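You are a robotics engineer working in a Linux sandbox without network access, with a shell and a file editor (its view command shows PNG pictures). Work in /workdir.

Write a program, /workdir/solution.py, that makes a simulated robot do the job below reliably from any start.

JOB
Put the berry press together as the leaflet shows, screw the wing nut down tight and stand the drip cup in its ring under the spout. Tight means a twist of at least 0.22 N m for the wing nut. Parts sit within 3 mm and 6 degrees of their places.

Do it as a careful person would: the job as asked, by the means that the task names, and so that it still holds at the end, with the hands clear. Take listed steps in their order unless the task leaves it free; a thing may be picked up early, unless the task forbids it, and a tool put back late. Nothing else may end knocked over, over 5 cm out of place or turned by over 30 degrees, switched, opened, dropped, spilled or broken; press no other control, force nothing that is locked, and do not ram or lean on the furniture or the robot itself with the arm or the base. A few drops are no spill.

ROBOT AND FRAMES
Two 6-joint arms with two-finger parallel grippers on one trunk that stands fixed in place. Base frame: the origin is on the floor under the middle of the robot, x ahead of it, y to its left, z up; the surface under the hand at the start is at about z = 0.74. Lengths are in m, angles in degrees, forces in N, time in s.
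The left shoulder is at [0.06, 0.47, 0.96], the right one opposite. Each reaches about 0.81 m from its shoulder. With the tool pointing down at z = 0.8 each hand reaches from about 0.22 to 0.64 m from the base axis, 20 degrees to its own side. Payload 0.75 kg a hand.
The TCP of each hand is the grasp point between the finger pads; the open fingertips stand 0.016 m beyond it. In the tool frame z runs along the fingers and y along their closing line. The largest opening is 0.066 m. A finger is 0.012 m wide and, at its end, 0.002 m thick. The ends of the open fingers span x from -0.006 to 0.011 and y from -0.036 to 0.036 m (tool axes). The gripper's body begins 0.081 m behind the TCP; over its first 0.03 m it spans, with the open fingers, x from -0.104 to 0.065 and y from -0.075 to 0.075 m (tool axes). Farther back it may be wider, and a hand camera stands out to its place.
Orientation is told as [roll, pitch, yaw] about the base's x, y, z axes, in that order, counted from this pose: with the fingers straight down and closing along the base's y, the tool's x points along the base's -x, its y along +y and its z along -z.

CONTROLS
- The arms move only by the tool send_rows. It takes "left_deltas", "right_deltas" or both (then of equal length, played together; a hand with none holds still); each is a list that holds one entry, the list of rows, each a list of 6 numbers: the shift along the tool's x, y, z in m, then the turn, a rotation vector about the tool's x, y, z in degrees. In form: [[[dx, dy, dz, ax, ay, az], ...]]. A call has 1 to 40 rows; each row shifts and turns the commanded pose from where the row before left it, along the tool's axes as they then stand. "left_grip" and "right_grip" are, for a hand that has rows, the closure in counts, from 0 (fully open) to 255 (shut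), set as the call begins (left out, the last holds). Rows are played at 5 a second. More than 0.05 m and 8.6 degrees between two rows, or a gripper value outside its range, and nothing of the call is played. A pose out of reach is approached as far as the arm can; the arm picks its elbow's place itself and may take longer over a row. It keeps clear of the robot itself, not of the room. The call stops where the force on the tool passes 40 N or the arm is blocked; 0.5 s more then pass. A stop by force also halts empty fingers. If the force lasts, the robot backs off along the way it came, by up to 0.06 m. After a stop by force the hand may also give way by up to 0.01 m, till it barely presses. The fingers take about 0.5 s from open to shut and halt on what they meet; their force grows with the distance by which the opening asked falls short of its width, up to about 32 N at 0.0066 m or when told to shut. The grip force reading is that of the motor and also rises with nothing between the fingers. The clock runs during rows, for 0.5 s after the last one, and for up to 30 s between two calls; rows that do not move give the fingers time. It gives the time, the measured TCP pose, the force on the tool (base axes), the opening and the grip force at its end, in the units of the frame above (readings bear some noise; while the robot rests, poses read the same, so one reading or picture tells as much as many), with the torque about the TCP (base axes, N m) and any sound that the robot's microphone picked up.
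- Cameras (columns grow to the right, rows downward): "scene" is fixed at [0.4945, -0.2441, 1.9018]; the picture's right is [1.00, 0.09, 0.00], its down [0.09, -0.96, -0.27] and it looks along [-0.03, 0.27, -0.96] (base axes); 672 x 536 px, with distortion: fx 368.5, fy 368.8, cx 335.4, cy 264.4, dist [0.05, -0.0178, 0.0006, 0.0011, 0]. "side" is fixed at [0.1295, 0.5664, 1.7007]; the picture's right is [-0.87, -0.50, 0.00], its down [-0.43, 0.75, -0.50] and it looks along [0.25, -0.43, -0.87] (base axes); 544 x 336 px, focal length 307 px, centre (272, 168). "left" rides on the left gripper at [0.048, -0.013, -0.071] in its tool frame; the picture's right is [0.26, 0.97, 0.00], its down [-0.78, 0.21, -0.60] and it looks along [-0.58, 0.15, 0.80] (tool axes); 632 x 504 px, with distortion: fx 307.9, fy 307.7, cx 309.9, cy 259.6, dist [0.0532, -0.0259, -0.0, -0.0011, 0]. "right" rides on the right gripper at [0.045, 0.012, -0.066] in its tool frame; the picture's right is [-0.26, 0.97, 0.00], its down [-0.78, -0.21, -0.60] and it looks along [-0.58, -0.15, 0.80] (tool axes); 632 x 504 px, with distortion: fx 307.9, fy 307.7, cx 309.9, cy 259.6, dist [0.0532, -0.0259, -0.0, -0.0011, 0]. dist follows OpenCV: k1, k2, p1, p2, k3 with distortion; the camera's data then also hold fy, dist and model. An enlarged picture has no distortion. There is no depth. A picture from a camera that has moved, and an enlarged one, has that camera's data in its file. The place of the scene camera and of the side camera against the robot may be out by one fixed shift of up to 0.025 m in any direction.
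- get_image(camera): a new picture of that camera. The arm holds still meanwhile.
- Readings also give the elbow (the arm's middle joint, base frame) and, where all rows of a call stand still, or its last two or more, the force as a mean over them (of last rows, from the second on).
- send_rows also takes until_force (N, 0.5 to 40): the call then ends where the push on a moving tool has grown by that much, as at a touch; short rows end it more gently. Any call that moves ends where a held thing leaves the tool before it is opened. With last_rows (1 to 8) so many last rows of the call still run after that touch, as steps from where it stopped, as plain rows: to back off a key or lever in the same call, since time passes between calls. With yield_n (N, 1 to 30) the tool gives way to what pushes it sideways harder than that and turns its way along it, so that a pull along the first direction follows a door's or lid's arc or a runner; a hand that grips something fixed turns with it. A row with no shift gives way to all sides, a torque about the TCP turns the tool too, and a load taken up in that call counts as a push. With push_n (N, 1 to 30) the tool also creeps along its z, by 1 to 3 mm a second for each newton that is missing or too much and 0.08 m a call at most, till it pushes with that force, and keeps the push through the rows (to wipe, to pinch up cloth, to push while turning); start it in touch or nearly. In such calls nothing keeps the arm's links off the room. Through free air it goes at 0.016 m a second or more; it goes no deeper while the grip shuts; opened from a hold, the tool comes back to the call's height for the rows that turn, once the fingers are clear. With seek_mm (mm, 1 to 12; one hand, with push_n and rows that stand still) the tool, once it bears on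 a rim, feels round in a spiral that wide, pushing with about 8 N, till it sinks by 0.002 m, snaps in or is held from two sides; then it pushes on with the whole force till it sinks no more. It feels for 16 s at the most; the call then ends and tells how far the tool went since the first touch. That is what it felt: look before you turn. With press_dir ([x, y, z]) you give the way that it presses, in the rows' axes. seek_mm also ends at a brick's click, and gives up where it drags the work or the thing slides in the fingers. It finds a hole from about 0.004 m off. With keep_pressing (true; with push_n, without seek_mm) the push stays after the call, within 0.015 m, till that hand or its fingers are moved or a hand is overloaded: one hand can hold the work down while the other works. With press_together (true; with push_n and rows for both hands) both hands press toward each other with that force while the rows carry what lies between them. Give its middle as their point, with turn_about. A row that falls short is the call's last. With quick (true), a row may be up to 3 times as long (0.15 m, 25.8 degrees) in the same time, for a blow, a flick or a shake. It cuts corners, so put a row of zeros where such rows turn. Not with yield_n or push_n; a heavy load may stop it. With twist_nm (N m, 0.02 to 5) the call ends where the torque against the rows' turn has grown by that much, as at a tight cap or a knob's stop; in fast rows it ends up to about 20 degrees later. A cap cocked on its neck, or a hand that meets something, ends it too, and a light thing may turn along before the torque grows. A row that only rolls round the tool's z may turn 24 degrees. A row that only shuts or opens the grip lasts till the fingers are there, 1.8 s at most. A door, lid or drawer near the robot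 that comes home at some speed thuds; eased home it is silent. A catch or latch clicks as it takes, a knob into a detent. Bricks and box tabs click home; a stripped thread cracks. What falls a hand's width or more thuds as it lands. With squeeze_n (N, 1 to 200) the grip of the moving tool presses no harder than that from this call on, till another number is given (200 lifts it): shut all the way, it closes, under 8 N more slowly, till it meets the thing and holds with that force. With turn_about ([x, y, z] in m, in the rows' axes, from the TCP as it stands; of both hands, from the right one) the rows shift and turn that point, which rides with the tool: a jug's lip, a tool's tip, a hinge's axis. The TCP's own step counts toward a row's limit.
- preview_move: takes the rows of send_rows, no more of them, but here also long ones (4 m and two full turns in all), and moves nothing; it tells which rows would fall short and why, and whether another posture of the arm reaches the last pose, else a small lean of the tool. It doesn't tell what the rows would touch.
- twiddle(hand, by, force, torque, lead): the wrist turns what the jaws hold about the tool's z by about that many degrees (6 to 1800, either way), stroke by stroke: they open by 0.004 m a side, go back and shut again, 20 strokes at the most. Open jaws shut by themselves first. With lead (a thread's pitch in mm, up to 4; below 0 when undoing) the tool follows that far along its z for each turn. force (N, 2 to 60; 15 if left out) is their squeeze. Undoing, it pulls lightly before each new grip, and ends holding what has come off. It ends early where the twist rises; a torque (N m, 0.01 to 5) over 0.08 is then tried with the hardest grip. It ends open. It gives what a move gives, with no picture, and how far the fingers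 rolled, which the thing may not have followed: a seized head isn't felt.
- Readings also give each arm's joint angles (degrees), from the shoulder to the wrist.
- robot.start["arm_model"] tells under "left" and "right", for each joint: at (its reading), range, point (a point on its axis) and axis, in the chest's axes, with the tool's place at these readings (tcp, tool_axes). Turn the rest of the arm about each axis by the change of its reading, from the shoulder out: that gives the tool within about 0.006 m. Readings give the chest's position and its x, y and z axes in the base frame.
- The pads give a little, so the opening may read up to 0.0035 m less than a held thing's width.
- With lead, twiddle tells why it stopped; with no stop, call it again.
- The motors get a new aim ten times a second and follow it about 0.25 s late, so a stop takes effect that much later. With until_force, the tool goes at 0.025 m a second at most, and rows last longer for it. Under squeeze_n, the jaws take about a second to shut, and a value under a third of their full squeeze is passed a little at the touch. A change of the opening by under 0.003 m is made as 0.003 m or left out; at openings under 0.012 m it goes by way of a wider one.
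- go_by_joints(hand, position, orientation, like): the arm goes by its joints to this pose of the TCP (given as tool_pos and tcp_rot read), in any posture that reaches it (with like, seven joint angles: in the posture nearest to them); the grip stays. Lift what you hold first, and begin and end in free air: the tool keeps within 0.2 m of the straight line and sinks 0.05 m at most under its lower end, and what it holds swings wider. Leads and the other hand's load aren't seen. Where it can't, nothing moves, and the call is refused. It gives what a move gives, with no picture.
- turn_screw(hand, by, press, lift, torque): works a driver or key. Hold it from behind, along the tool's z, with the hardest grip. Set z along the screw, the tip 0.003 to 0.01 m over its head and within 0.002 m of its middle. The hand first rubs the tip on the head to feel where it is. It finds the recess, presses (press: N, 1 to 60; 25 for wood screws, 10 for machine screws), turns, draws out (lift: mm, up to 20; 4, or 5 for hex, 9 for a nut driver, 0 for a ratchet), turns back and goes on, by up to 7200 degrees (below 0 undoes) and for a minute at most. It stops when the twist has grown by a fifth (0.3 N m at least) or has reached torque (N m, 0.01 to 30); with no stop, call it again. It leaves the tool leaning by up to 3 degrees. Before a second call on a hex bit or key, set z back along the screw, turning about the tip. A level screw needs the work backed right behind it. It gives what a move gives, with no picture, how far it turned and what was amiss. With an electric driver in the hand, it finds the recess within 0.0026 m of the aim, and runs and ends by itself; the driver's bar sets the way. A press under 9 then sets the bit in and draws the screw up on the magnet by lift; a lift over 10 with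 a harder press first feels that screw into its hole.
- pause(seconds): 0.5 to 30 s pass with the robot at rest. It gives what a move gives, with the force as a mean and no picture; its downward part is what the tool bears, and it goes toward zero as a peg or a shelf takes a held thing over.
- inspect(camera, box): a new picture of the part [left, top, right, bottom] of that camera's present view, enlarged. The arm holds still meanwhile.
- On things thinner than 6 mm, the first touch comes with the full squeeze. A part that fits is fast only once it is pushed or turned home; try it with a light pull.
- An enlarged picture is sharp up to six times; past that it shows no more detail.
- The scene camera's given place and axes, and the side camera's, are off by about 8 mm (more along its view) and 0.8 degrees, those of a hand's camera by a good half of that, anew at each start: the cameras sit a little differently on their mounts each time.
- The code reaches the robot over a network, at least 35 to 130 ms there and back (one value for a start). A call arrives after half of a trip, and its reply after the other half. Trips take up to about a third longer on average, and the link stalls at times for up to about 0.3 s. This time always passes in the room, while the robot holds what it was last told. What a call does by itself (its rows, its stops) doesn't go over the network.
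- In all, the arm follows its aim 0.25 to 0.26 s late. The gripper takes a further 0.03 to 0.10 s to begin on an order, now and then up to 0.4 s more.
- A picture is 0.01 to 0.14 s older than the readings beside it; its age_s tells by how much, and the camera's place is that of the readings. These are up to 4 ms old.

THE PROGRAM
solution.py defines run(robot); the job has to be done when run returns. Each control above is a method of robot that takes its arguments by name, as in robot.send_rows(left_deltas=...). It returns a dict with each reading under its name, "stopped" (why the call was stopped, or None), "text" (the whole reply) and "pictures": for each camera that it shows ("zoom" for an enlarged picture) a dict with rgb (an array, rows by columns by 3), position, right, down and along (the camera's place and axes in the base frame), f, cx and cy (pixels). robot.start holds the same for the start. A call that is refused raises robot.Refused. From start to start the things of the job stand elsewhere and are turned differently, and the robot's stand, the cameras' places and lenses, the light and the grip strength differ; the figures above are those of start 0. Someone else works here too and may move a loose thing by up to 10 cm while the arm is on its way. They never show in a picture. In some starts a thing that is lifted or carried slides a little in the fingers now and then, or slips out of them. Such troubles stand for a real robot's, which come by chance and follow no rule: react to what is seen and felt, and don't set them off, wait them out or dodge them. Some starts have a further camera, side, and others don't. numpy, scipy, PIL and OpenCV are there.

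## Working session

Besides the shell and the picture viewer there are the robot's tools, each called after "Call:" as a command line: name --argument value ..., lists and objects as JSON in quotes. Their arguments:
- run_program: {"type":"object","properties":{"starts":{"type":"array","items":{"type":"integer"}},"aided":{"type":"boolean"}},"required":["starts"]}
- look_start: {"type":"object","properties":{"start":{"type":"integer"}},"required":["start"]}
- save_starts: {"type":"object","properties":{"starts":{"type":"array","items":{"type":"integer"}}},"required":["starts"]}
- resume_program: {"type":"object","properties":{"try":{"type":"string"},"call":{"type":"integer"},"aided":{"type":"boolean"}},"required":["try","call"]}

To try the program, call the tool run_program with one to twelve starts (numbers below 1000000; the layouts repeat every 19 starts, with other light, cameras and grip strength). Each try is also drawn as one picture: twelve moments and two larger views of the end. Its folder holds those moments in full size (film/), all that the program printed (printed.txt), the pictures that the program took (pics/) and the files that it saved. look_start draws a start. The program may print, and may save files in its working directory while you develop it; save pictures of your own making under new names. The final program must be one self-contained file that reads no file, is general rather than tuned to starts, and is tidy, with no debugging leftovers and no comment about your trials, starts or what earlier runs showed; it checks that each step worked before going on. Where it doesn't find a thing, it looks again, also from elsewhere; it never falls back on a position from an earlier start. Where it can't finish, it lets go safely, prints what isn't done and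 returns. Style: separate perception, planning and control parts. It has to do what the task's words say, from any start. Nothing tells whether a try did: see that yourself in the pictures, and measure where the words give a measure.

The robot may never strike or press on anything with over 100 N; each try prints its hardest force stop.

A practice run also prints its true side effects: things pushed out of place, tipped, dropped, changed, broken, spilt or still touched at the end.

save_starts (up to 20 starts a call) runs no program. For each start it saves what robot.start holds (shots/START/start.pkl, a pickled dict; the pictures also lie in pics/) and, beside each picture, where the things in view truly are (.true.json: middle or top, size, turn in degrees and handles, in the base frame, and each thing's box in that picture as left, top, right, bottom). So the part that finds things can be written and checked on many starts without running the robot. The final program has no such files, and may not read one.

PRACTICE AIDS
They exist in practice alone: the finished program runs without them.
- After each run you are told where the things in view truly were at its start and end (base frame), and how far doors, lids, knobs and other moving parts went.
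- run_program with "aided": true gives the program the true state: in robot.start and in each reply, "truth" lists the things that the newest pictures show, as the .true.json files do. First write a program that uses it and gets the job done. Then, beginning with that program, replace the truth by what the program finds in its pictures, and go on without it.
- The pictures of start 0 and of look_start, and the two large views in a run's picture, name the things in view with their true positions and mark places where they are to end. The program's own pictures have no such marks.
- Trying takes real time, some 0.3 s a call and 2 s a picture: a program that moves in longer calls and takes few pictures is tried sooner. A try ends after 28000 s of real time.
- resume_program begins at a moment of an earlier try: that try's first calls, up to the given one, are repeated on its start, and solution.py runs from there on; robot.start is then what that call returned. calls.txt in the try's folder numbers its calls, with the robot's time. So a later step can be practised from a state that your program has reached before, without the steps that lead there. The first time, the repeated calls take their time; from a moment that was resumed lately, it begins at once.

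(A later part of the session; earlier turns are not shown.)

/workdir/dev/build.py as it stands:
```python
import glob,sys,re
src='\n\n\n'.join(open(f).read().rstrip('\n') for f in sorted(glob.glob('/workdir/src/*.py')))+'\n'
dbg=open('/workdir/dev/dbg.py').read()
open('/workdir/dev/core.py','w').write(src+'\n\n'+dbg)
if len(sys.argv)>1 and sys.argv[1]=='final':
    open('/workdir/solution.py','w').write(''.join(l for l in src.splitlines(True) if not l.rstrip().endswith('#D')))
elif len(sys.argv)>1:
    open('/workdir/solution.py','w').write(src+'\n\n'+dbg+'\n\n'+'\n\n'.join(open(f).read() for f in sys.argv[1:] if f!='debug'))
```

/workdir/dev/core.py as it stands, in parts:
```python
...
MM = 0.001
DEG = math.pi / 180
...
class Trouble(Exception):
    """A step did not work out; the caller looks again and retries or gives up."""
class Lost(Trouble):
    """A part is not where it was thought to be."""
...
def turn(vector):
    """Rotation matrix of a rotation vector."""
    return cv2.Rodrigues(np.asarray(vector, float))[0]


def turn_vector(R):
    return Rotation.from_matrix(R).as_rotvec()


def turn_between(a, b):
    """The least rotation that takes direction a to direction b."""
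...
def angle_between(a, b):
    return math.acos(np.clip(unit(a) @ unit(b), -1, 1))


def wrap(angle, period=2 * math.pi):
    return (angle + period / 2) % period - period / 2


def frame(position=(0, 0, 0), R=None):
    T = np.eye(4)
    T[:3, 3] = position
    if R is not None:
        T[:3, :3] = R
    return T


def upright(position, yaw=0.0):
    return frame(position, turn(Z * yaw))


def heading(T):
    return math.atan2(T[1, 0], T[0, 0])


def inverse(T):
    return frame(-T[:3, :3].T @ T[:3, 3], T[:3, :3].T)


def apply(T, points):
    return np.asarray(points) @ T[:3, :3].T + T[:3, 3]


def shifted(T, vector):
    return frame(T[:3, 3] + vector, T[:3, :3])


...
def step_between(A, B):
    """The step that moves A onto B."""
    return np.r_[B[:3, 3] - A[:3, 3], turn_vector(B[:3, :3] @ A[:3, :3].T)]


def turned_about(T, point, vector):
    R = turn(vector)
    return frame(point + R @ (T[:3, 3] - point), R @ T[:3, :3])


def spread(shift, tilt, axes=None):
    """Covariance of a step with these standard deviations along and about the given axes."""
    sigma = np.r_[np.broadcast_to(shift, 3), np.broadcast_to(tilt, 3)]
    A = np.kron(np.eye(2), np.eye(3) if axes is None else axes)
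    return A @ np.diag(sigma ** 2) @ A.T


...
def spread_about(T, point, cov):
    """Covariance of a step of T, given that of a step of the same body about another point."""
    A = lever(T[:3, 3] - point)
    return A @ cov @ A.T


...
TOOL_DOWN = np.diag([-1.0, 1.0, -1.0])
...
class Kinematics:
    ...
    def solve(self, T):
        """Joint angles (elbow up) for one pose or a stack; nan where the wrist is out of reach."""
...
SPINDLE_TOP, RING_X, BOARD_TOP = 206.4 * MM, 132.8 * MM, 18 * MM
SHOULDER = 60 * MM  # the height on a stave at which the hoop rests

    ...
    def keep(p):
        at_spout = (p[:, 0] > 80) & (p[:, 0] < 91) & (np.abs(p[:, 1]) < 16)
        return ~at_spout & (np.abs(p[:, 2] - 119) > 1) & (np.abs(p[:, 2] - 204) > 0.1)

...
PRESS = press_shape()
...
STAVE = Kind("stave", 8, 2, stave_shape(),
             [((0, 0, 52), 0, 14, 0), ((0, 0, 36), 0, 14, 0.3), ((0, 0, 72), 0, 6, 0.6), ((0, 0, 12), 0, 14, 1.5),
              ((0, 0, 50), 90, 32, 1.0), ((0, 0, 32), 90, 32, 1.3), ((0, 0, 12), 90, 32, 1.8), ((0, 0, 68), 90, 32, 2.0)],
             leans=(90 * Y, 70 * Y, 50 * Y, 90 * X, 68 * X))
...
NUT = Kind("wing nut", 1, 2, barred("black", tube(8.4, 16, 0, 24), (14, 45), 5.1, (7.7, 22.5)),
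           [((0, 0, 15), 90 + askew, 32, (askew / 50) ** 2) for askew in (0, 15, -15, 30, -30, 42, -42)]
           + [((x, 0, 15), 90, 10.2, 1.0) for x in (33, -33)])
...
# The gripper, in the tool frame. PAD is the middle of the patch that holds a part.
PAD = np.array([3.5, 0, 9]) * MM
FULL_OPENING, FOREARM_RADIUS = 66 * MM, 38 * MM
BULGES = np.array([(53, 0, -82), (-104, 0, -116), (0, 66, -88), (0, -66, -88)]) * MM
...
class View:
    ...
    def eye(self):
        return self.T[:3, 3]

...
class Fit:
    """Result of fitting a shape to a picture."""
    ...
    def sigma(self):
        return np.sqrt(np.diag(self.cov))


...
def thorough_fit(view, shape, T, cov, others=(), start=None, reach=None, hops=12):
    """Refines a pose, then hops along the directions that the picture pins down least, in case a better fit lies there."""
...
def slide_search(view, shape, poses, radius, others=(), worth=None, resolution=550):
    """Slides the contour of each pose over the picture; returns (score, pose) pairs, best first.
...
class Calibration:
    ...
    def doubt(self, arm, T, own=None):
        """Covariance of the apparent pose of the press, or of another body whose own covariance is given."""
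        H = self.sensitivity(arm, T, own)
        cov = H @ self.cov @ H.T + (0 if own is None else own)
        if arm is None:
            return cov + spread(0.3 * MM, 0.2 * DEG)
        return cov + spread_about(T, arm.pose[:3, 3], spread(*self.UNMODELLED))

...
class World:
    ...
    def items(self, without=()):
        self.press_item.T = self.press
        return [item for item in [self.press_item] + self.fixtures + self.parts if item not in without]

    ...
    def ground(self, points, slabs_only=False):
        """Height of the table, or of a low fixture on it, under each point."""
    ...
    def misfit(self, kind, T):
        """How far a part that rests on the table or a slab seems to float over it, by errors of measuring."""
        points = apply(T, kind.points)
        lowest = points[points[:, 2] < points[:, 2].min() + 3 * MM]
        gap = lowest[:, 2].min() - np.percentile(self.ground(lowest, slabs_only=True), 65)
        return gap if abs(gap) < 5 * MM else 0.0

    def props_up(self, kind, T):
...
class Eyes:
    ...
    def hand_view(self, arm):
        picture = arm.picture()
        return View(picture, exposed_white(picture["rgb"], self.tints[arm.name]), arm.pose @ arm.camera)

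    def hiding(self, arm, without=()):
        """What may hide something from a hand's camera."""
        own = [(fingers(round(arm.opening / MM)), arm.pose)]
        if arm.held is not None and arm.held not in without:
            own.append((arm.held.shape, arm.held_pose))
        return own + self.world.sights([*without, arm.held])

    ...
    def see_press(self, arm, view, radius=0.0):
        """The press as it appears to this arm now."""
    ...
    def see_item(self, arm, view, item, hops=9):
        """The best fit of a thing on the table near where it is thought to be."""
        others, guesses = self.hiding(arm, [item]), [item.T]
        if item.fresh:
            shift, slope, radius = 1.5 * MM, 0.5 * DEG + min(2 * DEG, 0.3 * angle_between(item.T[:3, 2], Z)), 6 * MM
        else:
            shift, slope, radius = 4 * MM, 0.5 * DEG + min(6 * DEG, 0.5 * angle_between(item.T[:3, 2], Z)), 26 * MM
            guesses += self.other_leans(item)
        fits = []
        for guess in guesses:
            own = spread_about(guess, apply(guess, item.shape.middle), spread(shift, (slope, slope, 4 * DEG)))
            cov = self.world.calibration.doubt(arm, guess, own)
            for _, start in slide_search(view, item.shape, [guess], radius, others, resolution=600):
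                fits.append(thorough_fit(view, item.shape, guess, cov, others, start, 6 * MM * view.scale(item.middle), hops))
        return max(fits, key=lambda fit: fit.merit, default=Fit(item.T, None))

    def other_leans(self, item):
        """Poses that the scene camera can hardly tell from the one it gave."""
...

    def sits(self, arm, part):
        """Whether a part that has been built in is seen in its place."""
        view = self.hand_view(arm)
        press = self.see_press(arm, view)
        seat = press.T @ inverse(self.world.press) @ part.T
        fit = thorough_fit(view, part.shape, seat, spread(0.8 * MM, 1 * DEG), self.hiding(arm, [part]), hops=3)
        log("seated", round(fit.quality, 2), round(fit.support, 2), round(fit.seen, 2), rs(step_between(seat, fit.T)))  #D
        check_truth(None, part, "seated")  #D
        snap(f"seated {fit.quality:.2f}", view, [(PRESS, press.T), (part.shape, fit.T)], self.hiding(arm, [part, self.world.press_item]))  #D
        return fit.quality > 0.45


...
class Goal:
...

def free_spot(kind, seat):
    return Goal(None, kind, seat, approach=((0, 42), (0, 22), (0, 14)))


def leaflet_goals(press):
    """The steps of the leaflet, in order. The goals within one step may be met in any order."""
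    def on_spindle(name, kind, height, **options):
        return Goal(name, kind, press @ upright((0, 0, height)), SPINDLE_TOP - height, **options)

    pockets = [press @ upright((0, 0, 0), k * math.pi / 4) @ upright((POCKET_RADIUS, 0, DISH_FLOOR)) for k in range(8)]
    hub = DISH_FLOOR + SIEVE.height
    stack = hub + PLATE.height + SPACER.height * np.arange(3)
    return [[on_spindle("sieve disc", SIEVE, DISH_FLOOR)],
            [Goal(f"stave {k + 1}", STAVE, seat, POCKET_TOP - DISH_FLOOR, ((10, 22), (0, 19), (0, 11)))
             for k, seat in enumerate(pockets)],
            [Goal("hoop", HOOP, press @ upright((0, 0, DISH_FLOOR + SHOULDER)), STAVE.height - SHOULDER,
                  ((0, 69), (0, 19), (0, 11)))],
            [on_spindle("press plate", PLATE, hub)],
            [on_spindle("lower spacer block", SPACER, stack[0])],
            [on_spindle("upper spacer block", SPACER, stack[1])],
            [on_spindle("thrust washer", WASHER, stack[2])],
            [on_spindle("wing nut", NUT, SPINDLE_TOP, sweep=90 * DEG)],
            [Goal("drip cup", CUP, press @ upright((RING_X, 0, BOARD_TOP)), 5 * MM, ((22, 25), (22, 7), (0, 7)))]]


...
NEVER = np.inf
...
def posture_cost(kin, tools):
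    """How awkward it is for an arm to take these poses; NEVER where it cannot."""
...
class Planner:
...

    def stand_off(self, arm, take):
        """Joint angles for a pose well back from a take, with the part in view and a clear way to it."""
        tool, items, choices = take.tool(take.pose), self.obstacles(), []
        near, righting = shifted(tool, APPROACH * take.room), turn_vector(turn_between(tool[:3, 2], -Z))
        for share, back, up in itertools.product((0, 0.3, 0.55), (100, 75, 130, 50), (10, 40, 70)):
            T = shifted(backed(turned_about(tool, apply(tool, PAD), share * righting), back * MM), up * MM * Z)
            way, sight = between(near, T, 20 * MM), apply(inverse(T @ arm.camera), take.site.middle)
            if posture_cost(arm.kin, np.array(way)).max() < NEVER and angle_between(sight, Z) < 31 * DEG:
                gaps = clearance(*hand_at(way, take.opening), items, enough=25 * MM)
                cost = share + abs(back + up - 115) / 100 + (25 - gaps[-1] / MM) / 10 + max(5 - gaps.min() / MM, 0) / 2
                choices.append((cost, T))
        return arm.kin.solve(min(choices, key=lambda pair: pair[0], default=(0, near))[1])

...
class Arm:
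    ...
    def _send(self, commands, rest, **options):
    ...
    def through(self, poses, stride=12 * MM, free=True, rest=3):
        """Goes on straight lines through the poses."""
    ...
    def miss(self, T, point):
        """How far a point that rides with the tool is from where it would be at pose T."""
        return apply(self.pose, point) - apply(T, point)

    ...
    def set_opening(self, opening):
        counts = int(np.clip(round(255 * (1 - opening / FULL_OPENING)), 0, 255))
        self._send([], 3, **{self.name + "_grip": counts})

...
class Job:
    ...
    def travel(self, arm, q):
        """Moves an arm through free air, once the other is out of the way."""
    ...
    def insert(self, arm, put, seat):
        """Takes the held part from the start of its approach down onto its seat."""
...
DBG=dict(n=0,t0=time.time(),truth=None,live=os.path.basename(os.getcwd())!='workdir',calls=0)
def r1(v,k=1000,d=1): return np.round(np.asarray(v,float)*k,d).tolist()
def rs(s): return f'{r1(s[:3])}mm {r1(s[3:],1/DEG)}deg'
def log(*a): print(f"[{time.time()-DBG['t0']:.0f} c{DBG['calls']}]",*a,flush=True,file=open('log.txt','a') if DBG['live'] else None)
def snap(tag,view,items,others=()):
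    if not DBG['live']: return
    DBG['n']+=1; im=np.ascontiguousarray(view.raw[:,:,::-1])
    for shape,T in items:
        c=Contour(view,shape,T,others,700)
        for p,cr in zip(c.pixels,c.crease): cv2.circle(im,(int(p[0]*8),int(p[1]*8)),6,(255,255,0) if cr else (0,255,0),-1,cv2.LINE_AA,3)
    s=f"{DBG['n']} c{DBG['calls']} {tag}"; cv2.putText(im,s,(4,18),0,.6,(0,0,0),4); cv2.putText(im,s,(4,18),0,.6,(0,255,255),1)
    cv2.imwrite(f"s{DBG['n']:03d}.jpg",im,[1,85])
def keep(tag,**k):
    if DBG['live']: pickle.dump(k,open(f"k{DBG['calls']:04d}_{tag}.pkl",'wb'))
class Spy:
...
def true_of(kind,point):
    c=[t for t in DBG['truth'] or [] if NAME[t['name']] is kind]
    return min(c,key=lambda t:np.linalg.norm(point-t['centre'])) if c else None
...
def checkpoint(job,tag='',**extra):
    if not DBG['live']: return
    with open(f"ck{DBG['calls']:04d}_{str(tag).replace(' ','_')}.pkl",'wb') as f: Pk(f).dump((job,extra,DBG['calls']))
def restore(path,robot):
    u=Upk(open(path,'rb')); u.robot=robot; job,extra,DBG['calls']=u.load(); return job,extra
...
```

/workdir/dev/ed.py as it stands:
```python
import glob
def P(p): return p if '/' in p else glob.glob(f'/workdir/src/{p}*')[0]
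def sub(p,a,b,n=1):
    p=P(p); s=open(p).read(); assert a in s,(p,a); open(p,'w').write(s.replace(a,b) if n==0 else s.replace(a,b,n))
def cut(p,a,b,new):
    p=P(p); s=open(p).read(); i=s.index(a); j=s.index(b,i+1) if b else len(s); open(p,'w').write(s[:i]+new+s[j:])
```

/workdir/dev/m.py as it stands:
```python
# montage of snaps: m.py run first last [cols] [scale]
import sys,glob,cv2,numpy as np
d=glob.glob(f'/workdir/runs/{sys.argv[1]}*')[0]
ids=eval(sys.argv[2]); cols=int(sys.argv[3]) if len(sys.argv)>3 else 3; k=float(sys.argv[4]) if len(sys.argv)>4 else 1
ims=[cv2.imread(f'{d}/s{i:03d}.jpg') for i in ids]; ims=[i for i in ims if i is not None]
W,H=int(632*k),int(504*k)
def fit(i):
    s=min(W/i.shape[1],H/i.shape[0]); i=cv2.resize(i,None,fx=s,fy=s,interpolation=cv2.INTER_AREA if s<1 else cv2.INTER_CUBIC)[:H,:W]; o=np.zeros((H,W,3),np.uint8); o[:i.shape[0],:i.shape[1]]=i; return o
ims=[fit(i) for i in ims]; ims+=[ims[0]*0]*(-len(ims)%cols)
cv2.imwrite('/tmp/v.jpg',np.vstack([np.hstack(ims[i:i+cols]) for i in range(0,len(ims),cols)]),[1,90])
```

```bash
cd /workdir; sed -n '/wing nut/,$p' runs/024_start9/log.txt | grep -v creep | cut -c1-250; echo; sed -n '/wing nut/,$p' runs/024_start3/log.txt | grep -v creep | cut -c1-250 | tail -24
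```

```text
[364 c249] ===== wing nut at[50,-32]:r 0.1 w32z15 t-15 o54 > wing :r 0.4 w32z15 t-15 o47 up
[367 c251] see wing nut 0.84 0.8 [-1.4, -0.6, 2.3]mm [0.9, -0.1, -0.8]deg
[367 c251] chain at[50,-32]:r 0.1 w32z15 t-14 o54 > wing :r 0.4 w32z15 t-15 o47 up
[369 c254] see wing nut 0.86 0.86 [-0.2, -0.6, 0.5]mm [-0.3, 0.4, -0.4]deg
[369 c254]   TRUE near est-true [4.4, -1.5, -2.1] tilt 0.8 0 dyaw 0.1
[371 c257] at part [0.6, -0.0, 0.4]
[373 c259] closed [31.5, 32.0]
[382 c264] held 0 0.69 0.69 [0.3, -0.2, 2.3]mm [-0.2, -0.7, -3.0]deg [0.11, 0.18, 0.14]
[382 c264] press 0.87 0.26 [0.2, -1.7, -1.2]mm [-0.5, -0.2, -0.2]deg [0.17, 0.3, 0.21]
[382 c264] slip [0.8, 0.0, 0.9]mm [0.6, 0.5, -2.9]deg
[385 c267] held 0 0.65 0.64 [-0.1, 0.1, 0.1]mm [-0.4, -0.1, -0.4]deg [0.11, 0.19, 0.15]
[385 c267] press 0.86 0.28 [0.3, -1.7, -1.3]mm [-0.5, -0.2, -0.1]deg [0.19, 0.32, 0.2]
[387 c269] at [0.1, 0.9, 2.0]mm [0.2, 0.1, -0.1]deg [11.2, 11.7, -0.5]
[388 c270]    lower [1.1, 1.2] -1.5
[389 c271]    lower [-0.8, 3.4] 0.4
[390 c272]    lower [-2.7, 5.4] 1.2
[391 c273]    lower [-4.6, 5.0] -1.9
[392 c274]    lower [-6.5, 5.5] 1.3
[393 c275]    lower [-8.4, 6.9] 0.5
[393 c275] low [1.7, 0.3, -1.5]mm [-0.1, -0.6, -0.3]deg [7.4, 7.6, 0.0]
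[394 c276] held 0 0.69 0.67 [-0.1, -0.0, 0.1]mm [0.1, -0.0, 0.1]deg [0.11, 0.18, 0.15]
[394 c276] press 0.87 0.26 [0.1, -1.3, -1.4]mm [-0.4, -0.1, -0.1]deg [0.18, 0.31, 0.18]
[394 c276]   TRUE nut est-true [6.0, 0.1, -2.8] tilt 0.6 0 dyaw 0.2
[394 c276] seen [1.3, -0.1, -1.6]mm [-0.2, -0.5, -0.5]deg
[398 c277] turn 1 [1.0, -0.3, -5.1]mm [-0.1, -0.2, -0.2]deg [11.8, 12.0, -0.1]
[401 c278] turn 2 [0.1, -0.1, -5.0]mm [0.1, 0.0, 0.2]deg [4.8, 5.6, -3.4]
[404 c279] turn 3 [1.5, -1.4, -1.8]mm [0.0, -0.0, -0.2]deg [-7.9, -8.7, -3.6]
[408 c280] turn 4 [0.6, -1.5, -2.2]mm [-0.0, -0.1, -0.0]deg [-9.3, -10.4, -4.6]
[411 c281] turn 5 [0.2, -1.1, -3.1]mm [0.1, 0.1, -0.0]deg [-8.6, -10.3, -4.5]
[415 c282] turn 6 [0.8, -0.3, -3.9]mm [0.3, -0.0, -0.2]deg [-9.8, -12.4, -5.5]
[416 c283] held 0 0.68 0.67 [0.2, 0.0, -0.3]mm [0.2, -0.1, 0.1]deg [0.19, 0.11, 0.15]
[416 c283]   TRUE nut est-true [5.3, 0.4, -2.5] tilt 0.3 0 dyaw 0.2
[416 c283] {'name': 'wing nut', 'centre': [0.439, -0.081, 0.955], 'size': [0.092, 0.032, 0.024], 'yaw': 164.0, 'tilt': 0, 'foot_top_z': [0.942, 0.967]}
[418 c284] pull 0 [-0.5, 0.3, -3.6]mm [0.2, 0.1, 0.0]deg [-6.1, -6.6, -3.7]
[419 c285] pull 3 [-0.4, 1.1, 0.5]mm [0.4, 0.1, 0.1]deg [-8.9, -12.5, -5.3]
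[420 c286] pull 6 [-0.5, 0.8, 2.8]mm [0.3, 0.1, 0.1]deg [-8.9, -12.1, -5.5]
[423 c290] press 0.84 0.43 [-1.5, -0.4, -1.2]mm [-0.1, 0.3, -0.2]deg [0.22, 0.16, 0.26]
[424 c290] seated 0.42 0.46 0.86 [-0.1, 0.5, -0.7]mm [-0.9, 0.1, -1.2]deg
[424 c290]   TRUE seated est-true [6.1, -0.1, 7.1] tilt 0.0 0 dyaw 0.8
[424 c290] DOUBT wing nut
[424 c290] {'name': 'wing nut', 'centre': [0.438, -0.08, 0.95], 'size': [0.092, 0.032, 0.024], 'yaw': 164.0, 'tilt': 0, 'foot_top_z': [0.938, 0.962]}

[406 c261]    lower [-4.6, 4.3] 0.4
[408 c262]    lower [-6.5, 6.3] 0.0
[408 c262] low [0.6, 0.5, -0.2]mm [-0.3, -0.4, -0.2]deg [9.8, 10.9, -1.2]
[409 c263] held 0 0.66 0.63 [-0.1, -0.0, 0.0]mm [-0.0, -0.4, 0.0]deg [0.09, 0.21, 0.08]
[409 c263] press 0.84 0.07 [1.4, -1.0, -1.9]mm [-0.2, -0.3, -0.0]deg [0.15, 0.59, 0.47]
[409 c263]   TRUE nut est-true [-4.5, 3.9, 0.3] tilt 1.6 2 dyaw 0.3
[409 c263] seen [1.0, -0.4, -0.3]mm [-0.1, -0.9, -0.1]deg
[413 c264] turn 1 [0.6, 1.5, -0.6]mm [0.1, -0.4, -0.2]deg [7.0, 8.7, -4.3]
[418 c265] turn 2 [0.4, 0.7, -0.8]mm [0.1, -0.4, -0.1]deg [10.3, 12.7, -1.7]
[424 c266] turn 3 [-1.0, 2.3, 0.1]mm [0.7, -0.3, -0.1]deg [5.8, 10.5, -2.8]
[428 c267] turn 4 [-1.4, -0.7, 1.8]mm [0.7, -0.3, -0.5]deg [-4.7, -10.2, -3.0]
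[430 c268] turn 5 [-1.6, 0.3, 1.8]mm [0.9, -0.2, 0.0]deg [-3.8, -11.4, -2.2]
[432 c269] turn 6 [-1.2, -0.7, 1.6]mm [1.1, 0.2, -0.3]deg [-4.6, -14.2, -3.6]
[433 c270] held 0 0.72 0.71 [0.0, 0.0, 0.0]mm [-0.1, 0.1, 0.0]deg [0.21, 0.08, 0.08]
[433 c270]   TRUE nut est-true [-5.5, 3.9, -0.0] tilt 1.0 1 dyaw 0.1
[433 c270] {'name': 'wing nut', 'centre': [0.389, 0.065, 0.959], 'size': [0.092, 0.032, 0.024], 'yaw': 14.0, 'tilt': 1, 'foot_top_z': [0.946, 0.971]}
[434 c271] pull 0 [-1.3, -1.0, 1.7]mm [0.8, 0.2, -0.2]deg [-4.4, -10.9, -3.2]
[435 c272] pull 3 [-1.4, -0.4, 5.5]mm [1.1, 0.3, -0.4]deg [-3.5, -13.6, -4.1]
[436 c273] pull 6 [-1.1, 0.4, 9.6]mm [1.1, 0.3, -0.2]deg [-2.3, -6.5, -1.7]
[443 c277] press 0.69 0.1 [-0.5, 1.0, -1.4]mm [-0.0, 0.2, 0.1]deg [0.81, 0.17, 0.7]
[443 c277] seated 0.12 0.13 0.89 [0.2, 0.9, 0.1]mm [-0.7, 0.0, -0.4]deg
[443 c277]   TRUE seated est-true [-18.5, 74.0, 118.6] tilt 0.0 142 dyaw 9.9
[443 c277] DOUBT wing nut
[443 c277] {'name': 'wing nut', 'centre': [0.402, -0.001, 0.841], 'size': [0.092, 0.032, 0.024], 'yaw': 5.0, 'tilt': 142, 'foot_top_z': [0.816, 0.865]}
```

```bash
cd /workdir; grep -E '=====|chain|TROUBLE|STOP|anchor|anew|slip|seated|DOUBT| in ' runs/024_start9/log.txt | cut -c1-200; echo;  grep -E '=====|chain|TROUBLE|STOP|anchor|anew|slip|seated|DOUBT| in ' runs/024_start3/log.txt | cut -c1-200
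```

```text
[64 c32] ===== sieve disc at[39,-35]:r 0.4 w26z15 t-30 o48 > sieve:r 0.5 w26z15 t-30 o41
[68 c34] chain at[38,-35]:r 0.4 w26z15 t-30 o48 > sieve:r 0.5 w26z15 t-30 o41
[87 c47] slip [-0.2, 0.6, -0.3]mm [-0.2, 0.1, -0.0]deg
[98 c57] in 0 [-0.1, -0.5, 124.0]mm [0.2, -0.0, 0.3]deg
[117 c73] seated 0.89 0.92 0.46 [0.5, -0.0, 1.2]mm [0.4, -0.3, 0.0]deg
[117 c73]   TRUE seated est-true [5.2, -0.1, 0.2] tilt 0.0 0 dyaw 
[117 c73] ===== press plate at[51,-61]:r 0.1 w34z50 t15 o56 > press:r 0.1 w34z50 t15 o49
[121 c75] chain at[50,-61]:r 0.1 w34z50 t15 o56 > press:r 0.1 w34z50 t15 o49
[134 c87] slip [-0.1, 0.2, 1.1]mm [-1.0, -0.2, 0.2]deg
[143 c96] in 0 [-0.7, 1.8, 102.7]mm [0.1, 0.1, 0.1]deg
[159 c110] seated 0.86 0.82 0.78 [0.4, 0.1, 1.5]mm [0.3, -0.4, 0.0]deg
[159 c110]   TRUE seated est-true [6.2, -0.1, -1.3] tilt 0.0 0 dyaw 
[159 c110] ===== lower spacer block at[60,-36]:r 0.0 w50z9 t10 o66 > lower:r 0.1 w50z9 t10 o65
[166 c113] chain at[60,-36]:r 0.0 w50z9 t10 o66 > lower:r 0.1 w50z9 t10 o65
[182 c126] slip [0.2, 1.1, 0.2]mm [5.3, 0.4, 0.1]deg
[182 c126] anew lower:r 0.1 w50z10 t15 o65
[195 c131] slip [-0.1, 0.5, -0.3]mm [-3.4, -0.1, -0.0]deg
[215 c148] in 1 [-0.9, -0.4, 39.6]mm [-0.3, 0.0, 0.0]deg
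[226 c157] seated 0.85 0.86 0.75 [0.3, 0.6, 0.4]mm [-0.1, 1.5, 0.0]deg
[226 c157]   TRUE seated est-true [6.2, -0.1, -0.8] tilt 0.0 0 dyaw 
[226 c157] ===== upper spacer block at[63,-22]:r 0.2 w50z10 t15 o66 > upper:r 0.1 w50z10 t15 o65
[230 c159] TROUBLE no spacer block can be brought to its place
[260 c179] ===== upper spacer block at[63,-22]:r 0.2 w50z10 t15 o66 > upper:r 0.1 w50z10 t15 o65
[269 c182] chain at[63,-22]:r 0.2 w50z10 t18 o66 > upper:r 0.1 w50z10 t20 o65
[286 c195] slip [-0.0, 1.4, -0.1]mm [-1.5, -1.0, -0.5]deg
[302 c209] in 1 [-0.0, -1.2, 28.3]mm [-0.5, -0.3, -0.2]deg
[312 c218] seated 0.85 0.86 0.72 [0.1, 0.3, 0.3]mm [-0.2, 0.7, 0.0]deg
[312 c218]   TRUE seated est-true [6.1, -0.1, -0.8] tilt 0.0 0 dyaw 
[312 c218] ===== thrust washer at[46,-51]:r 0.0 w36z9 t5 o58 > thrus:r 0.1 w36z9 t10 o51
[315 c220] chain at[46,-51]:r 0.0 w36z10 t5 o58 > thrus:r 0.1 w36z10 t15 o51
[328 c232] slip [0.2, 1.3, -2.3]mm [-17.9, 4.3, 1.3]deg
[335 c232] anew thrus:r 0.1 w36z10 t15 o51
[352 c241] in 0 [-0.9, -0.3, 18.6]mm [-0.2, 0.1, 0.1]deg
[364 c249] seated 0.79 0.86 0.57 [0.2, 0.4, 1.5]mm [-0.2, 0.5, 0.0]deg
[364 c249]   TRUE seated est-true [6.1, -0.1, -1.3] tilt 0.0 0 dyaw 
[364 c249] ===== wing nut at[50,-32]:r 0.1 w32z15 t-15 o54 > wing :r 0.4 w32z15 t-15 o47 up
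[367 c251] chain at[50,-32]:r 0.1 w32z15 t-14 o54 > wing :r 0.4 w32z15 t-15 o47 up
[382 c264] slip [0.8, 0.0, 0.9]mm [0.6, 0.5, -2.9]deg
[424 c290] seated 0.42 0.46 0.86 [-0.1, 0.5, -0.7]mm [-0.9, 0.1, -1.2]deg
[424 c290]   TRUE seated est-true [6.1, -0.1, 7.1] tilt 0.0 0 dyaw 0.8
[424 c290] DOUBT wing nut

[77 c30] ===== sieve disc at[29,-17]:r 0.4 w26z15 t-30 o48 > sieve:r 0.6 w26z15 t-30 o41
[81 c32] chain at[30,-17]:r 0.5 w26z15 t-30 o48 > sieve:r 0.6 w26z15 t-30 o41
[88 c41] STOP time_s: 125.6
[88 c41] TROUBLE the right arm stopped: stopped in row 6 (right hand): the held thing left the tool; the commanded pose is now the measured one
[91 c44] anchor [2.1, 6.2, 2.1]mm [-0.8, 0.9, -0.5]deg [0.8, -0.3, -4.8]mm [0.6, 0.6, -0.1]deg
[119 c57] ===== sieve disc at[29,-17]:r 0.4 w26z15 t-30 o48 > sieve:r 0.6 w26z15 t-30 o41
[131 c60] chain at[30,-17]:r 0.4 w26z15 t-30 o48 > sieve:r 0.6 w26z15 t-30 o41
[144 c72] slip [0.1, -0.8, -1.7]mm [-0.6, 0.2, 0.0]deg
[156 c82] in 0 [0.2, 1.2, 120.2]mm [0.3, -0.1, 0.1]deg
[178 c98] seated 0.93 0.93 0.45 [-0.4, -1.0, 1.0]mm [0.2, -0.3, 0.0]deg
[178 c98]   TRUE seated est-true [-4.5, 4.0, 2.7] tilt 0.0 0 dyaw 
[178 c98] ===== press plate at[32,-42]:r 0.2 w34z50 t28 o56 > press:r 0.4 w34z50 t35 o49
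[181 c100] chain at[32,-42]:r 0.3 w34z50 t29 o56 > press:r 0.4 w34z50 t35 o49
[195 c112] slip [0.1, 0.4, -0.7]mm [0.2, -0.1, -0.4]deg
[206 c122] in 0 [-0.6, 0.3, 103.8]mm [0.4, 0.2, -0.3]deg
[227 c136] seated 0.77 0.75 0.72 [-0.5, 0.0, 1.1]mm [-0.0, -0.0, -0.0]deg
[227 c136]   TRUE seated est-true [-4.5, 3.0, 1.2] tilt 0.0 0 dyaw 
[227 c136] ===== lower spacer block at[68,-28]:r 0.3 w50z10 t30 o66 > lower:r 0.4 w50z10 t30 o65
[236 c140] chain at[69,-28]:r 0.3 w50z10 t32 o66 > lower:r 0.4 w50z10 t30 o65
[257 c154] slip [0.2, 1.0, -1.0]mm [1.7, 0.4, -0.2]deg
[269 c163] in 0 [0.1, 0.3, 41.0]mm [-0.0, -0.0, 0.0]deg
[281 c172] seated 0.94 0.94 0.69 [-0.8, 0.6, 0.3]mm [0.4, -0.2, 0.0]deg
[281 c172]   TRUE seated est-true [-3.5, 3.0, 1.7] tilt 0.0 0 dyaw 
[281 c172] ===== upper spacer block at[51,-29]:r 0.4 w50z10 t30 o66 > upper:r 0.4 w50z10 t30 o65
[285 c174] chain at[52,-30]:r 0.4 w50z10 t30 o66 > upper:r 0.4 w50z10 t30 o65
[300 c186] slip [0.0, 1.1, 0.0]mm [4.0, -0.7, 0.1]deg
[313 c195] in 0 [-0.6, -0.2, 27.2]mm [-0.1, -0.1, 0.2]deg
[325 c204] seated 0.91 0.93 0.69 [-0.5, 0.7, 0.5]mm [-0.4, 0.2, -0.0]deg
[325 c204]   TRUE seated est-true [-4.5, 2.0, 1.7] tilt 0.0 0 dyaw 
[325 c204] ===== thrust washer at[41,-36]:r 0.3 w36z10 t29 o58 > thrus:r 0.4 w36z10 t30 o51
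[331 c207] chain at[41,-36]:r 0.4 w36z10 t32 o58 > thrus:r 0.4 w36z10 t30 o51
[350 c220] slip [0.3, 1.0, 0.0]mm [3.0, 1.9, -0.0]deg
[363 c230] in 0 [0.1, -0.5, 20.3]mm [0.5, -0.3, -0.1]deg
[376 c238] seated 0.87 0.9 0.69 [-0.6, 0.8, 0.9]mm [0.5, 0.3, 0.0]deg
[376 c238]   TRUE seated est-true [-4.5, 2.0, 1.2] tilt 0.0 0 dyaw 
[376 c238] ===== wing nut at[51,-15]:r 1.0 w32z15 t-40 o54 > wing :r 1.3 w32z15 t-40 o47 up
[381 c240] chain at[51,-15]:r 1.0 w32z15 t-41 o54 > wing :r 1.3 w32z15 t-40 o47 up
[394 c252] slip [1.3, 0.1, 0.1]mm [0.4, -0.3, 0.4]deg
[443 c277] seated 0.12 0.13 0.89 [0.2, 0.9, 0.1]mm [-0.7, 0.0, -0.4]deg
[443 c277]   TRUE seated est-true [-18.5, 74.0, 118.6] tilt 0.0 142 dyaw 9.9
[443 c277] DOUBT wing nut
```

```bash
cd /workdir; grep -E 'c15[89]\]|c18[0-2]\]|c2(19|2[0-9]|3[0-3])\]' runs/024_start9/log.txt | cut -c1-200; ls runs/024_start9/ck*; python3 - <<'EOF'
import cv2,glob
print(len(glob.glob('/workdir/runs/024_start9/s*.jpg')))
EOF
python3 dev/m.py 024_start9 "[21,22,23,24,25,26]" 3 0.75
```

```text
[228 c159]   creep [0.2, -0.6, 0.3]mm [0.1, -0.2, 0.0]deg
[228 c159] see spacer block 0.98 1.0 [-1.8, -1.1, -2.1]mm [0.5, 2.9, 0.6]deg
[230 c159] TROUBLE no spacer block can be brought to its place
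[268 c182]   creep [0.3, -0.6, 0.4]mm [-0.0, -0.2, -0.1]deg
[268 c182] see spacer block 0.96 1.0 [-1.4, -1.9, -2.2]mm [-3.1, 1.5, 0.4]deg
[269 c182] chain at[63,-22]:r 0.2 w50z10 t18 o66 > upper:r 0.1 w50z10 t20 o65
[315 c220]   creep [0.2, -0.7, -0.3]mm [-0.0, -0.2, 0.0]deg
[315 c220] see thrust washer 0.93 1.0 [-1.5, -1.2, 1.8]mm [0.3, 6.1, -0.2]deg
[315 c220] chain at[46,-51]:r 0.0 w36z10 t5 o58 > thrus:r 0.1 w36z10 t15 o51
[317 c223]   creep [0.1, -0.6, 0.1]mm [-0.0, -0.2, -0.1]deg
[317 c223] see thrust washer 0.84 0.82 [-1.9, -0.1, -2.6]mm [2.1, 9.1, -2.1]deg
[317 c223]   TRUE near est-true [2.7, -2.2, -2.7] tilt 20.2 0 dyaw 
[319 c226] at part [-0.4, -0.8, -0.3]
[321 c228] closed [34.3, 36.0]
[327 c232]   creep [0.2, -0.8, 0.0]mm [0.1, -0.2, -0.0]deg
[328 c232] held 0 0.74 0.75 [0.3, 0.4, -0.7]mm [-4.8, 17.5, -0.5]deg [0.09, 0.11, 0.32]
[328 c232] press 0.82 0.56 [0.3, 0.8, -1.0]mm [0.3, -0.1, -0.0]deg [0.2, 0.2, 0.25]
[328 c232] slip [0.2, 1.3, -2.3]mm [-17.9, 4.3, 1.3]deg
[335 c232] anew thrus:r 0.1 w36z10 t15 o51
runs/024_start9/ck0050_sieve_disc.pkl
runs/024_start9/ck0090_press_plate.pkl
runs/024_start9/ck0134_lower_spacer_block.pkl
runs/024_start9/ck0198_upper_spacer_block.pkl
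runs/024_start9/ck0235_thrust_washer.pkl
runs/024_start9/ck0267_wing_nut.pkl
runs/024_start9/ck0276_nut_down.pkl
runs/024_start9/ck0290_nut_on.pkl
42
```

View /tmp/v.jpg

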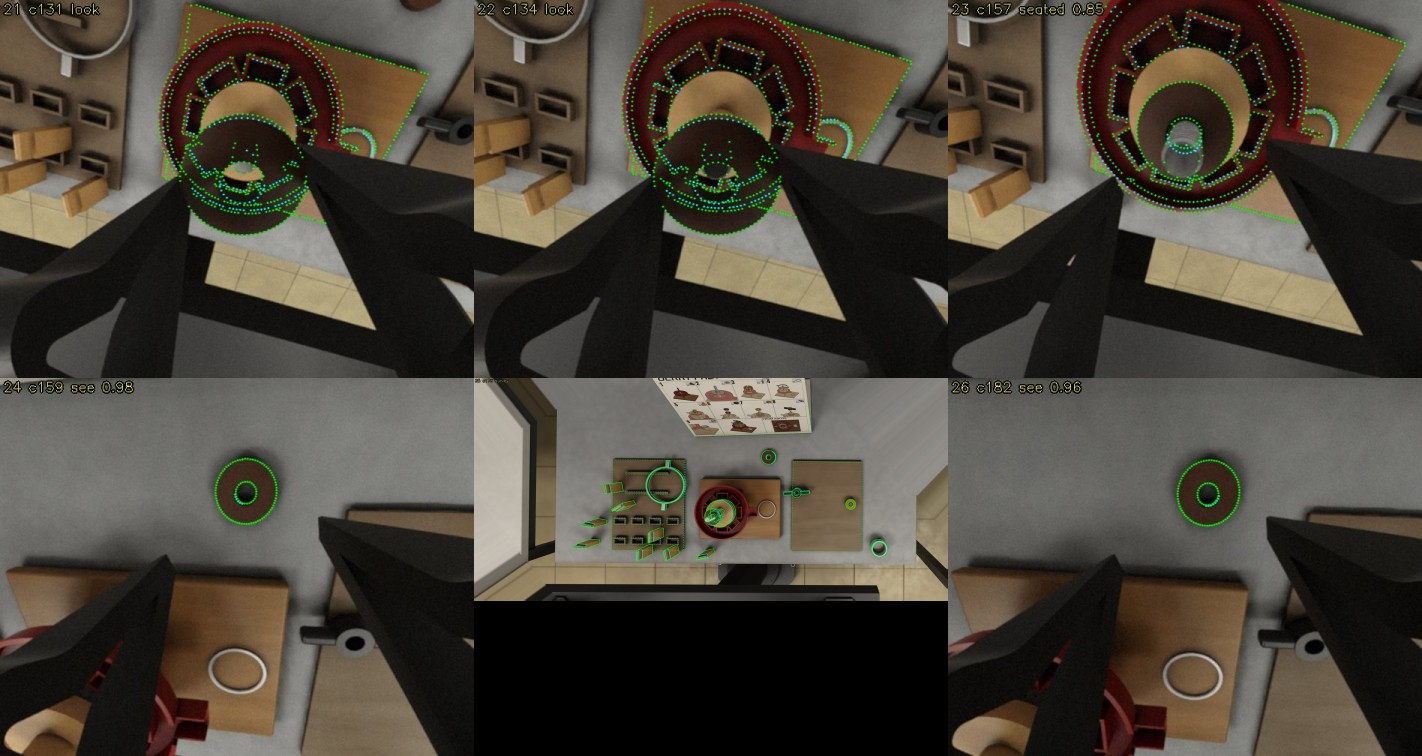

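```bash
cd /workdir; cat > /tmp/e.py <<'EOF'
import sys; sys.path.insert(0,'dev')
from ed import *
sub('36','''        return gap if abs(gap) < 5 * MM else 0.0
''','''        return gap if gap < 5 * MM else 0.0

    def levelled(self, kind, T):
        """The pose set upright, if it is nearly so and the ground bears the part all round; else the pose as it is."""
        if kind is None or angle_between(T[:3, 2], Z) > (8 if kind is STAVE else 25) * DEG:
            return T
        middle = apply(T, kind.shape.middle)
        level = turned_about(T, middle, turn_vector(turn_between(T[:3, 2], Z)))
        feet = apply(level, kind.points[kind.points[:, 2] < 4 * MM])
        heights = self.ground(feet, slabs_only=kind is STAVE)
        bearings = np.sort(np.arctan2(*(feet - middle)[heights > heights.max() - MM].T[1::-1]))
        return level if np.diff(np.r_[bearings, bearings[0] + 2 * math.pi]).max() < 160 * DEG else T
''')
cut('38','        others, guesses = self.hiding(arm, [item]), [item.T]','            cov = self.world.calibration.doubt(arm, guess','''        others, fits = self.hiding(arm, [item]), []
        shift, lean, radius = (1.5 * MM, 2 * DEG, 6 * MM) if item.fresh else (4 * MM, 6 * DEG, 26 * MM)
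        for guess in [self.world.levelled(item.kind, item.T)] + ([] if item.fresh else self.other_leans(item)):
            slope = 0.4 * DEG + min(lean, 0.5 * angle_between(guess[:3, 2], Z))
            own = spread_about(guess, apply(guess, item.shape.middle), spread(shift, (slope, slope, 4 * DEG)))
''')
sub('20','''PAD = np.array([3.5, 0, 9]) * MM
''','''PAD, FINGERTIP = np.array([3.5, 0, 9]) * MM, np.array([3.6, 0, 16]) * MM
''')
sub('20','''SHOULDER = 60''','''THREAD_START, PITCH = 198 * MM, 4 * MM  # where the nut rests before it is turned, and its way per turn
SHOULDER = 60''')
sub('40','on_spindle("wing nut", NUT, SPINDLE_TOP, sweep=90 * DEG)','on_spindle("wing nut", NUT, THREAD_START, sweep=90 * DEG)')
sub('40','''def free_spot''','''class Crank:
    """The circle on which the shut fingertips push a wing of the nut round, with the tool's axes kept as they are."""

    RADIUS, LEVEL = 37 * MM, 11 * MM

    def __init__(self, hand, axes):
        self.hand, self.axes = hand, axes

    def tool(self, foot, angle):
        """The tool's pose at an angle round the nut, whose foot is at the given point."""
        tip = foot + [self.RADIUS * math.cos(angle), self.RADIUS * math.sin(angle), self.LEVEL]
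        return frame(tip - self.axes @ FINGERTIP, self.axes)


def free_spot''')
sub('42','''    def stand_off(self''','''    def crank(self, foot):
        """The most upright way for a hand to crank the nut."""
        choices = []
        for (hand, kin), tilt, azimuth, roll in itertools.product(self.kinematics.items(), range(0, 55, 5), (-15, 0, 15),
                                                                  (0, 180)):
            facing = math.atan2(*(foot - kin.shoulder)[1::-1]) + azimuth * DEG
            crank = Crank(hand, turn(Z * facing) @ turn(-Y * tilt * DEG) @ turn(Z * roll * DEG) @ TOOL_DOWN)
            tools = np.array([crank.tool(foot + Z * up * MM, angle * DEG) for up in (-14, 40) for angle in range(0, 360, 30)])
            cost = posture_cost(kin, tools).max() + ((tilt + 9 * (roll > 0)) / 40) ** 2 + abs(azimuth) / 100
            choices.append((cost, crank))
        cost, crank = min(choices, key=lambda pair: pair[0])
        if cost == NEVER:
            raise Trouble("no hand can reach round the wing nut")
        return crank

    def stand_off(self''')
sub('38','''    def sits(self''','''    def see_nut(self, arm, nut):
        """The wing nut on the spindle and the press, as they appear to this arm. The nut may have turned and sunk."""
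        view = self.hand_view(arm)
        press, others = self.see_press(arm, view).T, self.hiding(arm, [nut])
        height = (inverse(self.world.press) @ nut.T)[2, 3]
        poses = [press @ upright((0, 0, height), yaw * DEG) for yaw in range(0, 180, 5)]
        cov, fits = spread((1.2 * MM, 1.2 * MM, 4 * MM), (1 * DEG, 1 * DEG, 5 * DEG)), []
        for _, start in slide_search(view, nut.shape, poses, 4 * MM, others, resolution=900)[:3]:
            fits.append(thorough_fit(view, nut.shape, frame(poses[0][:3, 3], start[:3, :3]), cov, others, start, hops=6))
        fit = max(fits, key=lambda fit: fit.merit, default=Fit(nut.T, cov))
        log("nut", round(fit.quality, 2), round(fit.seen, 2), rs(step_between(np.eye(4), inverse(press) @ fit.T)), round(heading(fit.T) / DEG, 1), r1(fit.sigma()[:3], d=2), true_of(NUT, nut.middle))  #D
        snap(f"nut {fit.quality:.2f}", view, [(PRESS, press), (nut.shape, fit.T)], self.hiding(arm, [nut, self.world.press_item]))  #D
        keep("nut", raw=view.raw, pic={k:x for k,x in DBG['pic'].items() if k!='rgb'}, VT=view.T, tint=self.tints[arm.name], opening=arm.opening, pose=arm.pose, T=nut.T, press=press, truth=DBG["truth"]) if DBG.get("keep") else 0  #D
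        if fit.merit < 0.4:
            raise Lost("the wing nut is not to be seen on the spindle")
        nut.T = self.world.press @ inverse(press) @ fit.T
        return fit.T

    def sits(self''')
EOF
python3 /tmp/e.py
cat > dev/e_crank.py <<'EOF'
def run(robot):
    DBG['keep']=True
    job,_=restore('/workdir/runs/024_start9/ck0290_nut_on.pkl',Spy(robot))
    nut=job.steps[-2][0].part; nut.T=shifted(nut.T,-8.4*MM*Z)
    crank=job.planner.crank(nut.T[:3,3]); arm=job.arms[crank.hand]
    log(crank.hand,angle_between(crank.axes[:,2],-Z)/DEG,crank.axes[2,0])
    back=math.atan2(*(arm.kin.shoulder-nut.T[:3,3])[1::-1])
    job.travel(arm,arm.kin.solve(crank.tool(nut.T[:3,3]+40*MM*Z,back)))
    arm.set_opening(0); arm._send([],3)
    T=job.eyes.see_nut(arm,nut)
    foot=T[:3,3].copy(); a=heading(T)+90*DEG; a=back+wrap(a-back,math.pi)
    arm.through([crank.tool(foot+25*MM*Z,a)]); arm.through([crank.tool(foot,a)])
    for k in range(2):
        span=(90+360) if k==0 else 360
        n=span//10
        arm.through([crank.tool(foot-Z*PITCH*(i+1)/36*.8,a-(i+1)*10*DEG) for i in range(n)],10*MM,free=False)
        a-=span*DEG
        log('miss',r1(arm.miss(arm.aimed_pose,FINGERTIP)),r1(arm.force,1))
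        T=job.eyes.see_nut(arm,nut); foot=T[:3,3].copy(); log('tip-wing',wrap(a-heading(T),math.pi)/DEG)
    checkpoint(job,'cranked',crank=crank,a=a,foot=foot)
EOF
python3 dev/build.py dev/e_crank.py && python3 -c "import solution"
```

```text
(no output)
```

Call:
resume_program --try "024_start9" --call 290 --aided true

```text
start 9: the program ran to its end; ended at 619 s after 10 calls; force stops 0; side effects: bp nut is still touched; picture: runs/025_start9/film.png
truly, at the start (base frame, m): sieve disc middle [0.38, -0.346, 0.759], turned 119.0 degrees; basket stave middle [0.283, -0.006, 0.779], turned -168.0 degrees; basket stave middle [0.292, 0.201, 0.787], turned 88.0 degrees; basket stave middle [0.512, 0.31, 0.787], turned 101.0 degrees; basket stave middle [0.292, 0.109, 0.787], turned 102.0 degrees; basket stave middle [0.352, 0.163, 0.787], turned -90.0 degrees; basket stave middle [0.45, 0.273, 0.787], turned -149.0 degrees; basket stave middle [0.389, 0.379, 0.779], turned 169.0 degrees; basket stave middle [0.317, 0.405, 0.779], turned -3.0 degrees; steel hoop middle [0.521, 0.142, 0.761], turned 175.0 degrees; press plate middle [0.501, -0.607, 0.77], turned -13.0 degrees; spacer block middle [0.622, -0.216, 0.745], turned 62.0 degrees; spacer block middle [0.592, -0.36, 0.753], turned 96.0 degrees; thrust washer middle [0.458, -0.51, 0.76], turned -90.0 degrees; drip cup middle [0.305, -0.611, 0.757], turned 165.0 degrees; wing nut middle [0.497, -0.319, 0.76], turned 92.0 degrees
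truly, at the end (base frame, m): sieve disc middle [0.439, -0.08, 0.825], turned -32.0 degrees; basket stave middle [0.283, -0.006, 0.779], turned -168.0 degrees; basket stave middle [0.292, 0.201, 0.787], turned 88.0 degrees; basket stave middle [0.512, 0.31, 0.787], turned 101.0 degrees; basket stave middle [0.292, 0.109, 0.787], turned 102.0 degrees; basket stave middle [0.352, 0.163, 0.787], turned -90.0 degrees; basket stave middle [0.45, 0.273, 0.787], turned -149.0 degrees; basket stave middle [0.389, 0.379, 0.779], turned 169.0 degrees; basket stave middle [0.317, 0.405, 0.779], turned -3.0 degrees; steel hoop middle [0.521, 0.142, 0.761], turned 175.0 degrees; press plate middle [0.438, -0.08, 0.866], turned -108.0 degrees; spacer block middle [0.438, -0.08, 0.912], turned 105.0 degrees; spacer block middle [0.438, -0.079, 0.901], turned 131.0 degrees; thrust washer middle [0.438, -0.08, 0.922], turned -42.0 degrees; drip cup middle [0.305, -0.611, 0.757], turned 165.0 degrees; wing nut middle [0.438, -0.08, 0.946], turned 150.0 degrees
```

```bash
cd /workdir; cat runs/025_start9/log.txt | cut -c1-330; python3 dev/m.py 025_start9 "[1,2,3]" 3 0.8
```

```text
[329 c290] right 20.000000000314866 -0.3420201433256687
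[332 c294]   creep [0.1, -0.1, 0.4]mm [-0.1, -0.0, -0.0]deg
[332 c294] press 0.86 0.35 [-0.3, -1.3, -0.8]mm [-0.4, 0.1, -0.1]deg [0.28, 0.23, 0.23]
[333 c294] nut 0.87 0.6 [-0.4, -0.4, 198.1]mm [0.2, 0.5, 74.6]deg -15.6 [0.23, 0.21, 0.3] {'name': 'wing nut', 'centre': [0.438, -0.08, 0.95], 'size': [0.092, 0.032, 0.024], 'yaw': 164.0, 'tilt': 0, 'foot_top_z': [0.938, 0.962]}
[342 c297] miss [1.9, -3.7, -1.2] [-6.8, -8.3, -2.1]
[343 c298]   creep [0.2, -0.3, 0.2]mm [-0.1, 0.1, -0.1]deg
[343 c298] press 0.89 0.37 [-0.6, -1.1, -0.8]mm [-0.3, 0.1, -0.1]deg [0.25, 0.21, 0.16]
[344 c298] nut 0.9 0.26 [-0.4, -0.3, 196.2]mm [0.4, 1.2, 59.4]deg -30.9 [0.22, 0.11, 0.18] {'name': 'wing nut', 'centre': [0.438, -0.08, 0.948], 'size': [0.092, 0.032, 0.024], 'yaw': 148.0, 'tilt': 0, 'foot_top_z': [0.936, 0.96]}
[344 c298] tip-wing 15.264177346772131
[352 c299] miss [3.1, -5.9, -2.3] [-6.2, -8.4, -1.1]
[353 c300]   creep [0.2, 0.3, 0.4]mm [-0.1, 0.0, -0.1]deg
[353 c300] press 0.88 0.37 [-0.6, -0.8, -0.8]mm [-0.3, 0.0, -0.1]deg [0.24, 0.2, 0.16]
[353 c300] nut 0.84 0.24 [-0.3, -0.6, 194.4]mm [0.1, 0.7, 61.2]deg -29.2 [0.23, 0.12, 0.19] {'name': 'wing nut', 'centre': [0.438, -0.08, 0.946], 'size': [0.092, 0.032, 0.024], 'yaw': 150.0, 'tilt': 0, 'foot_top_z': [0.934, 0.958]}
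[353 c300] tip-wing 13.507974599999278
```

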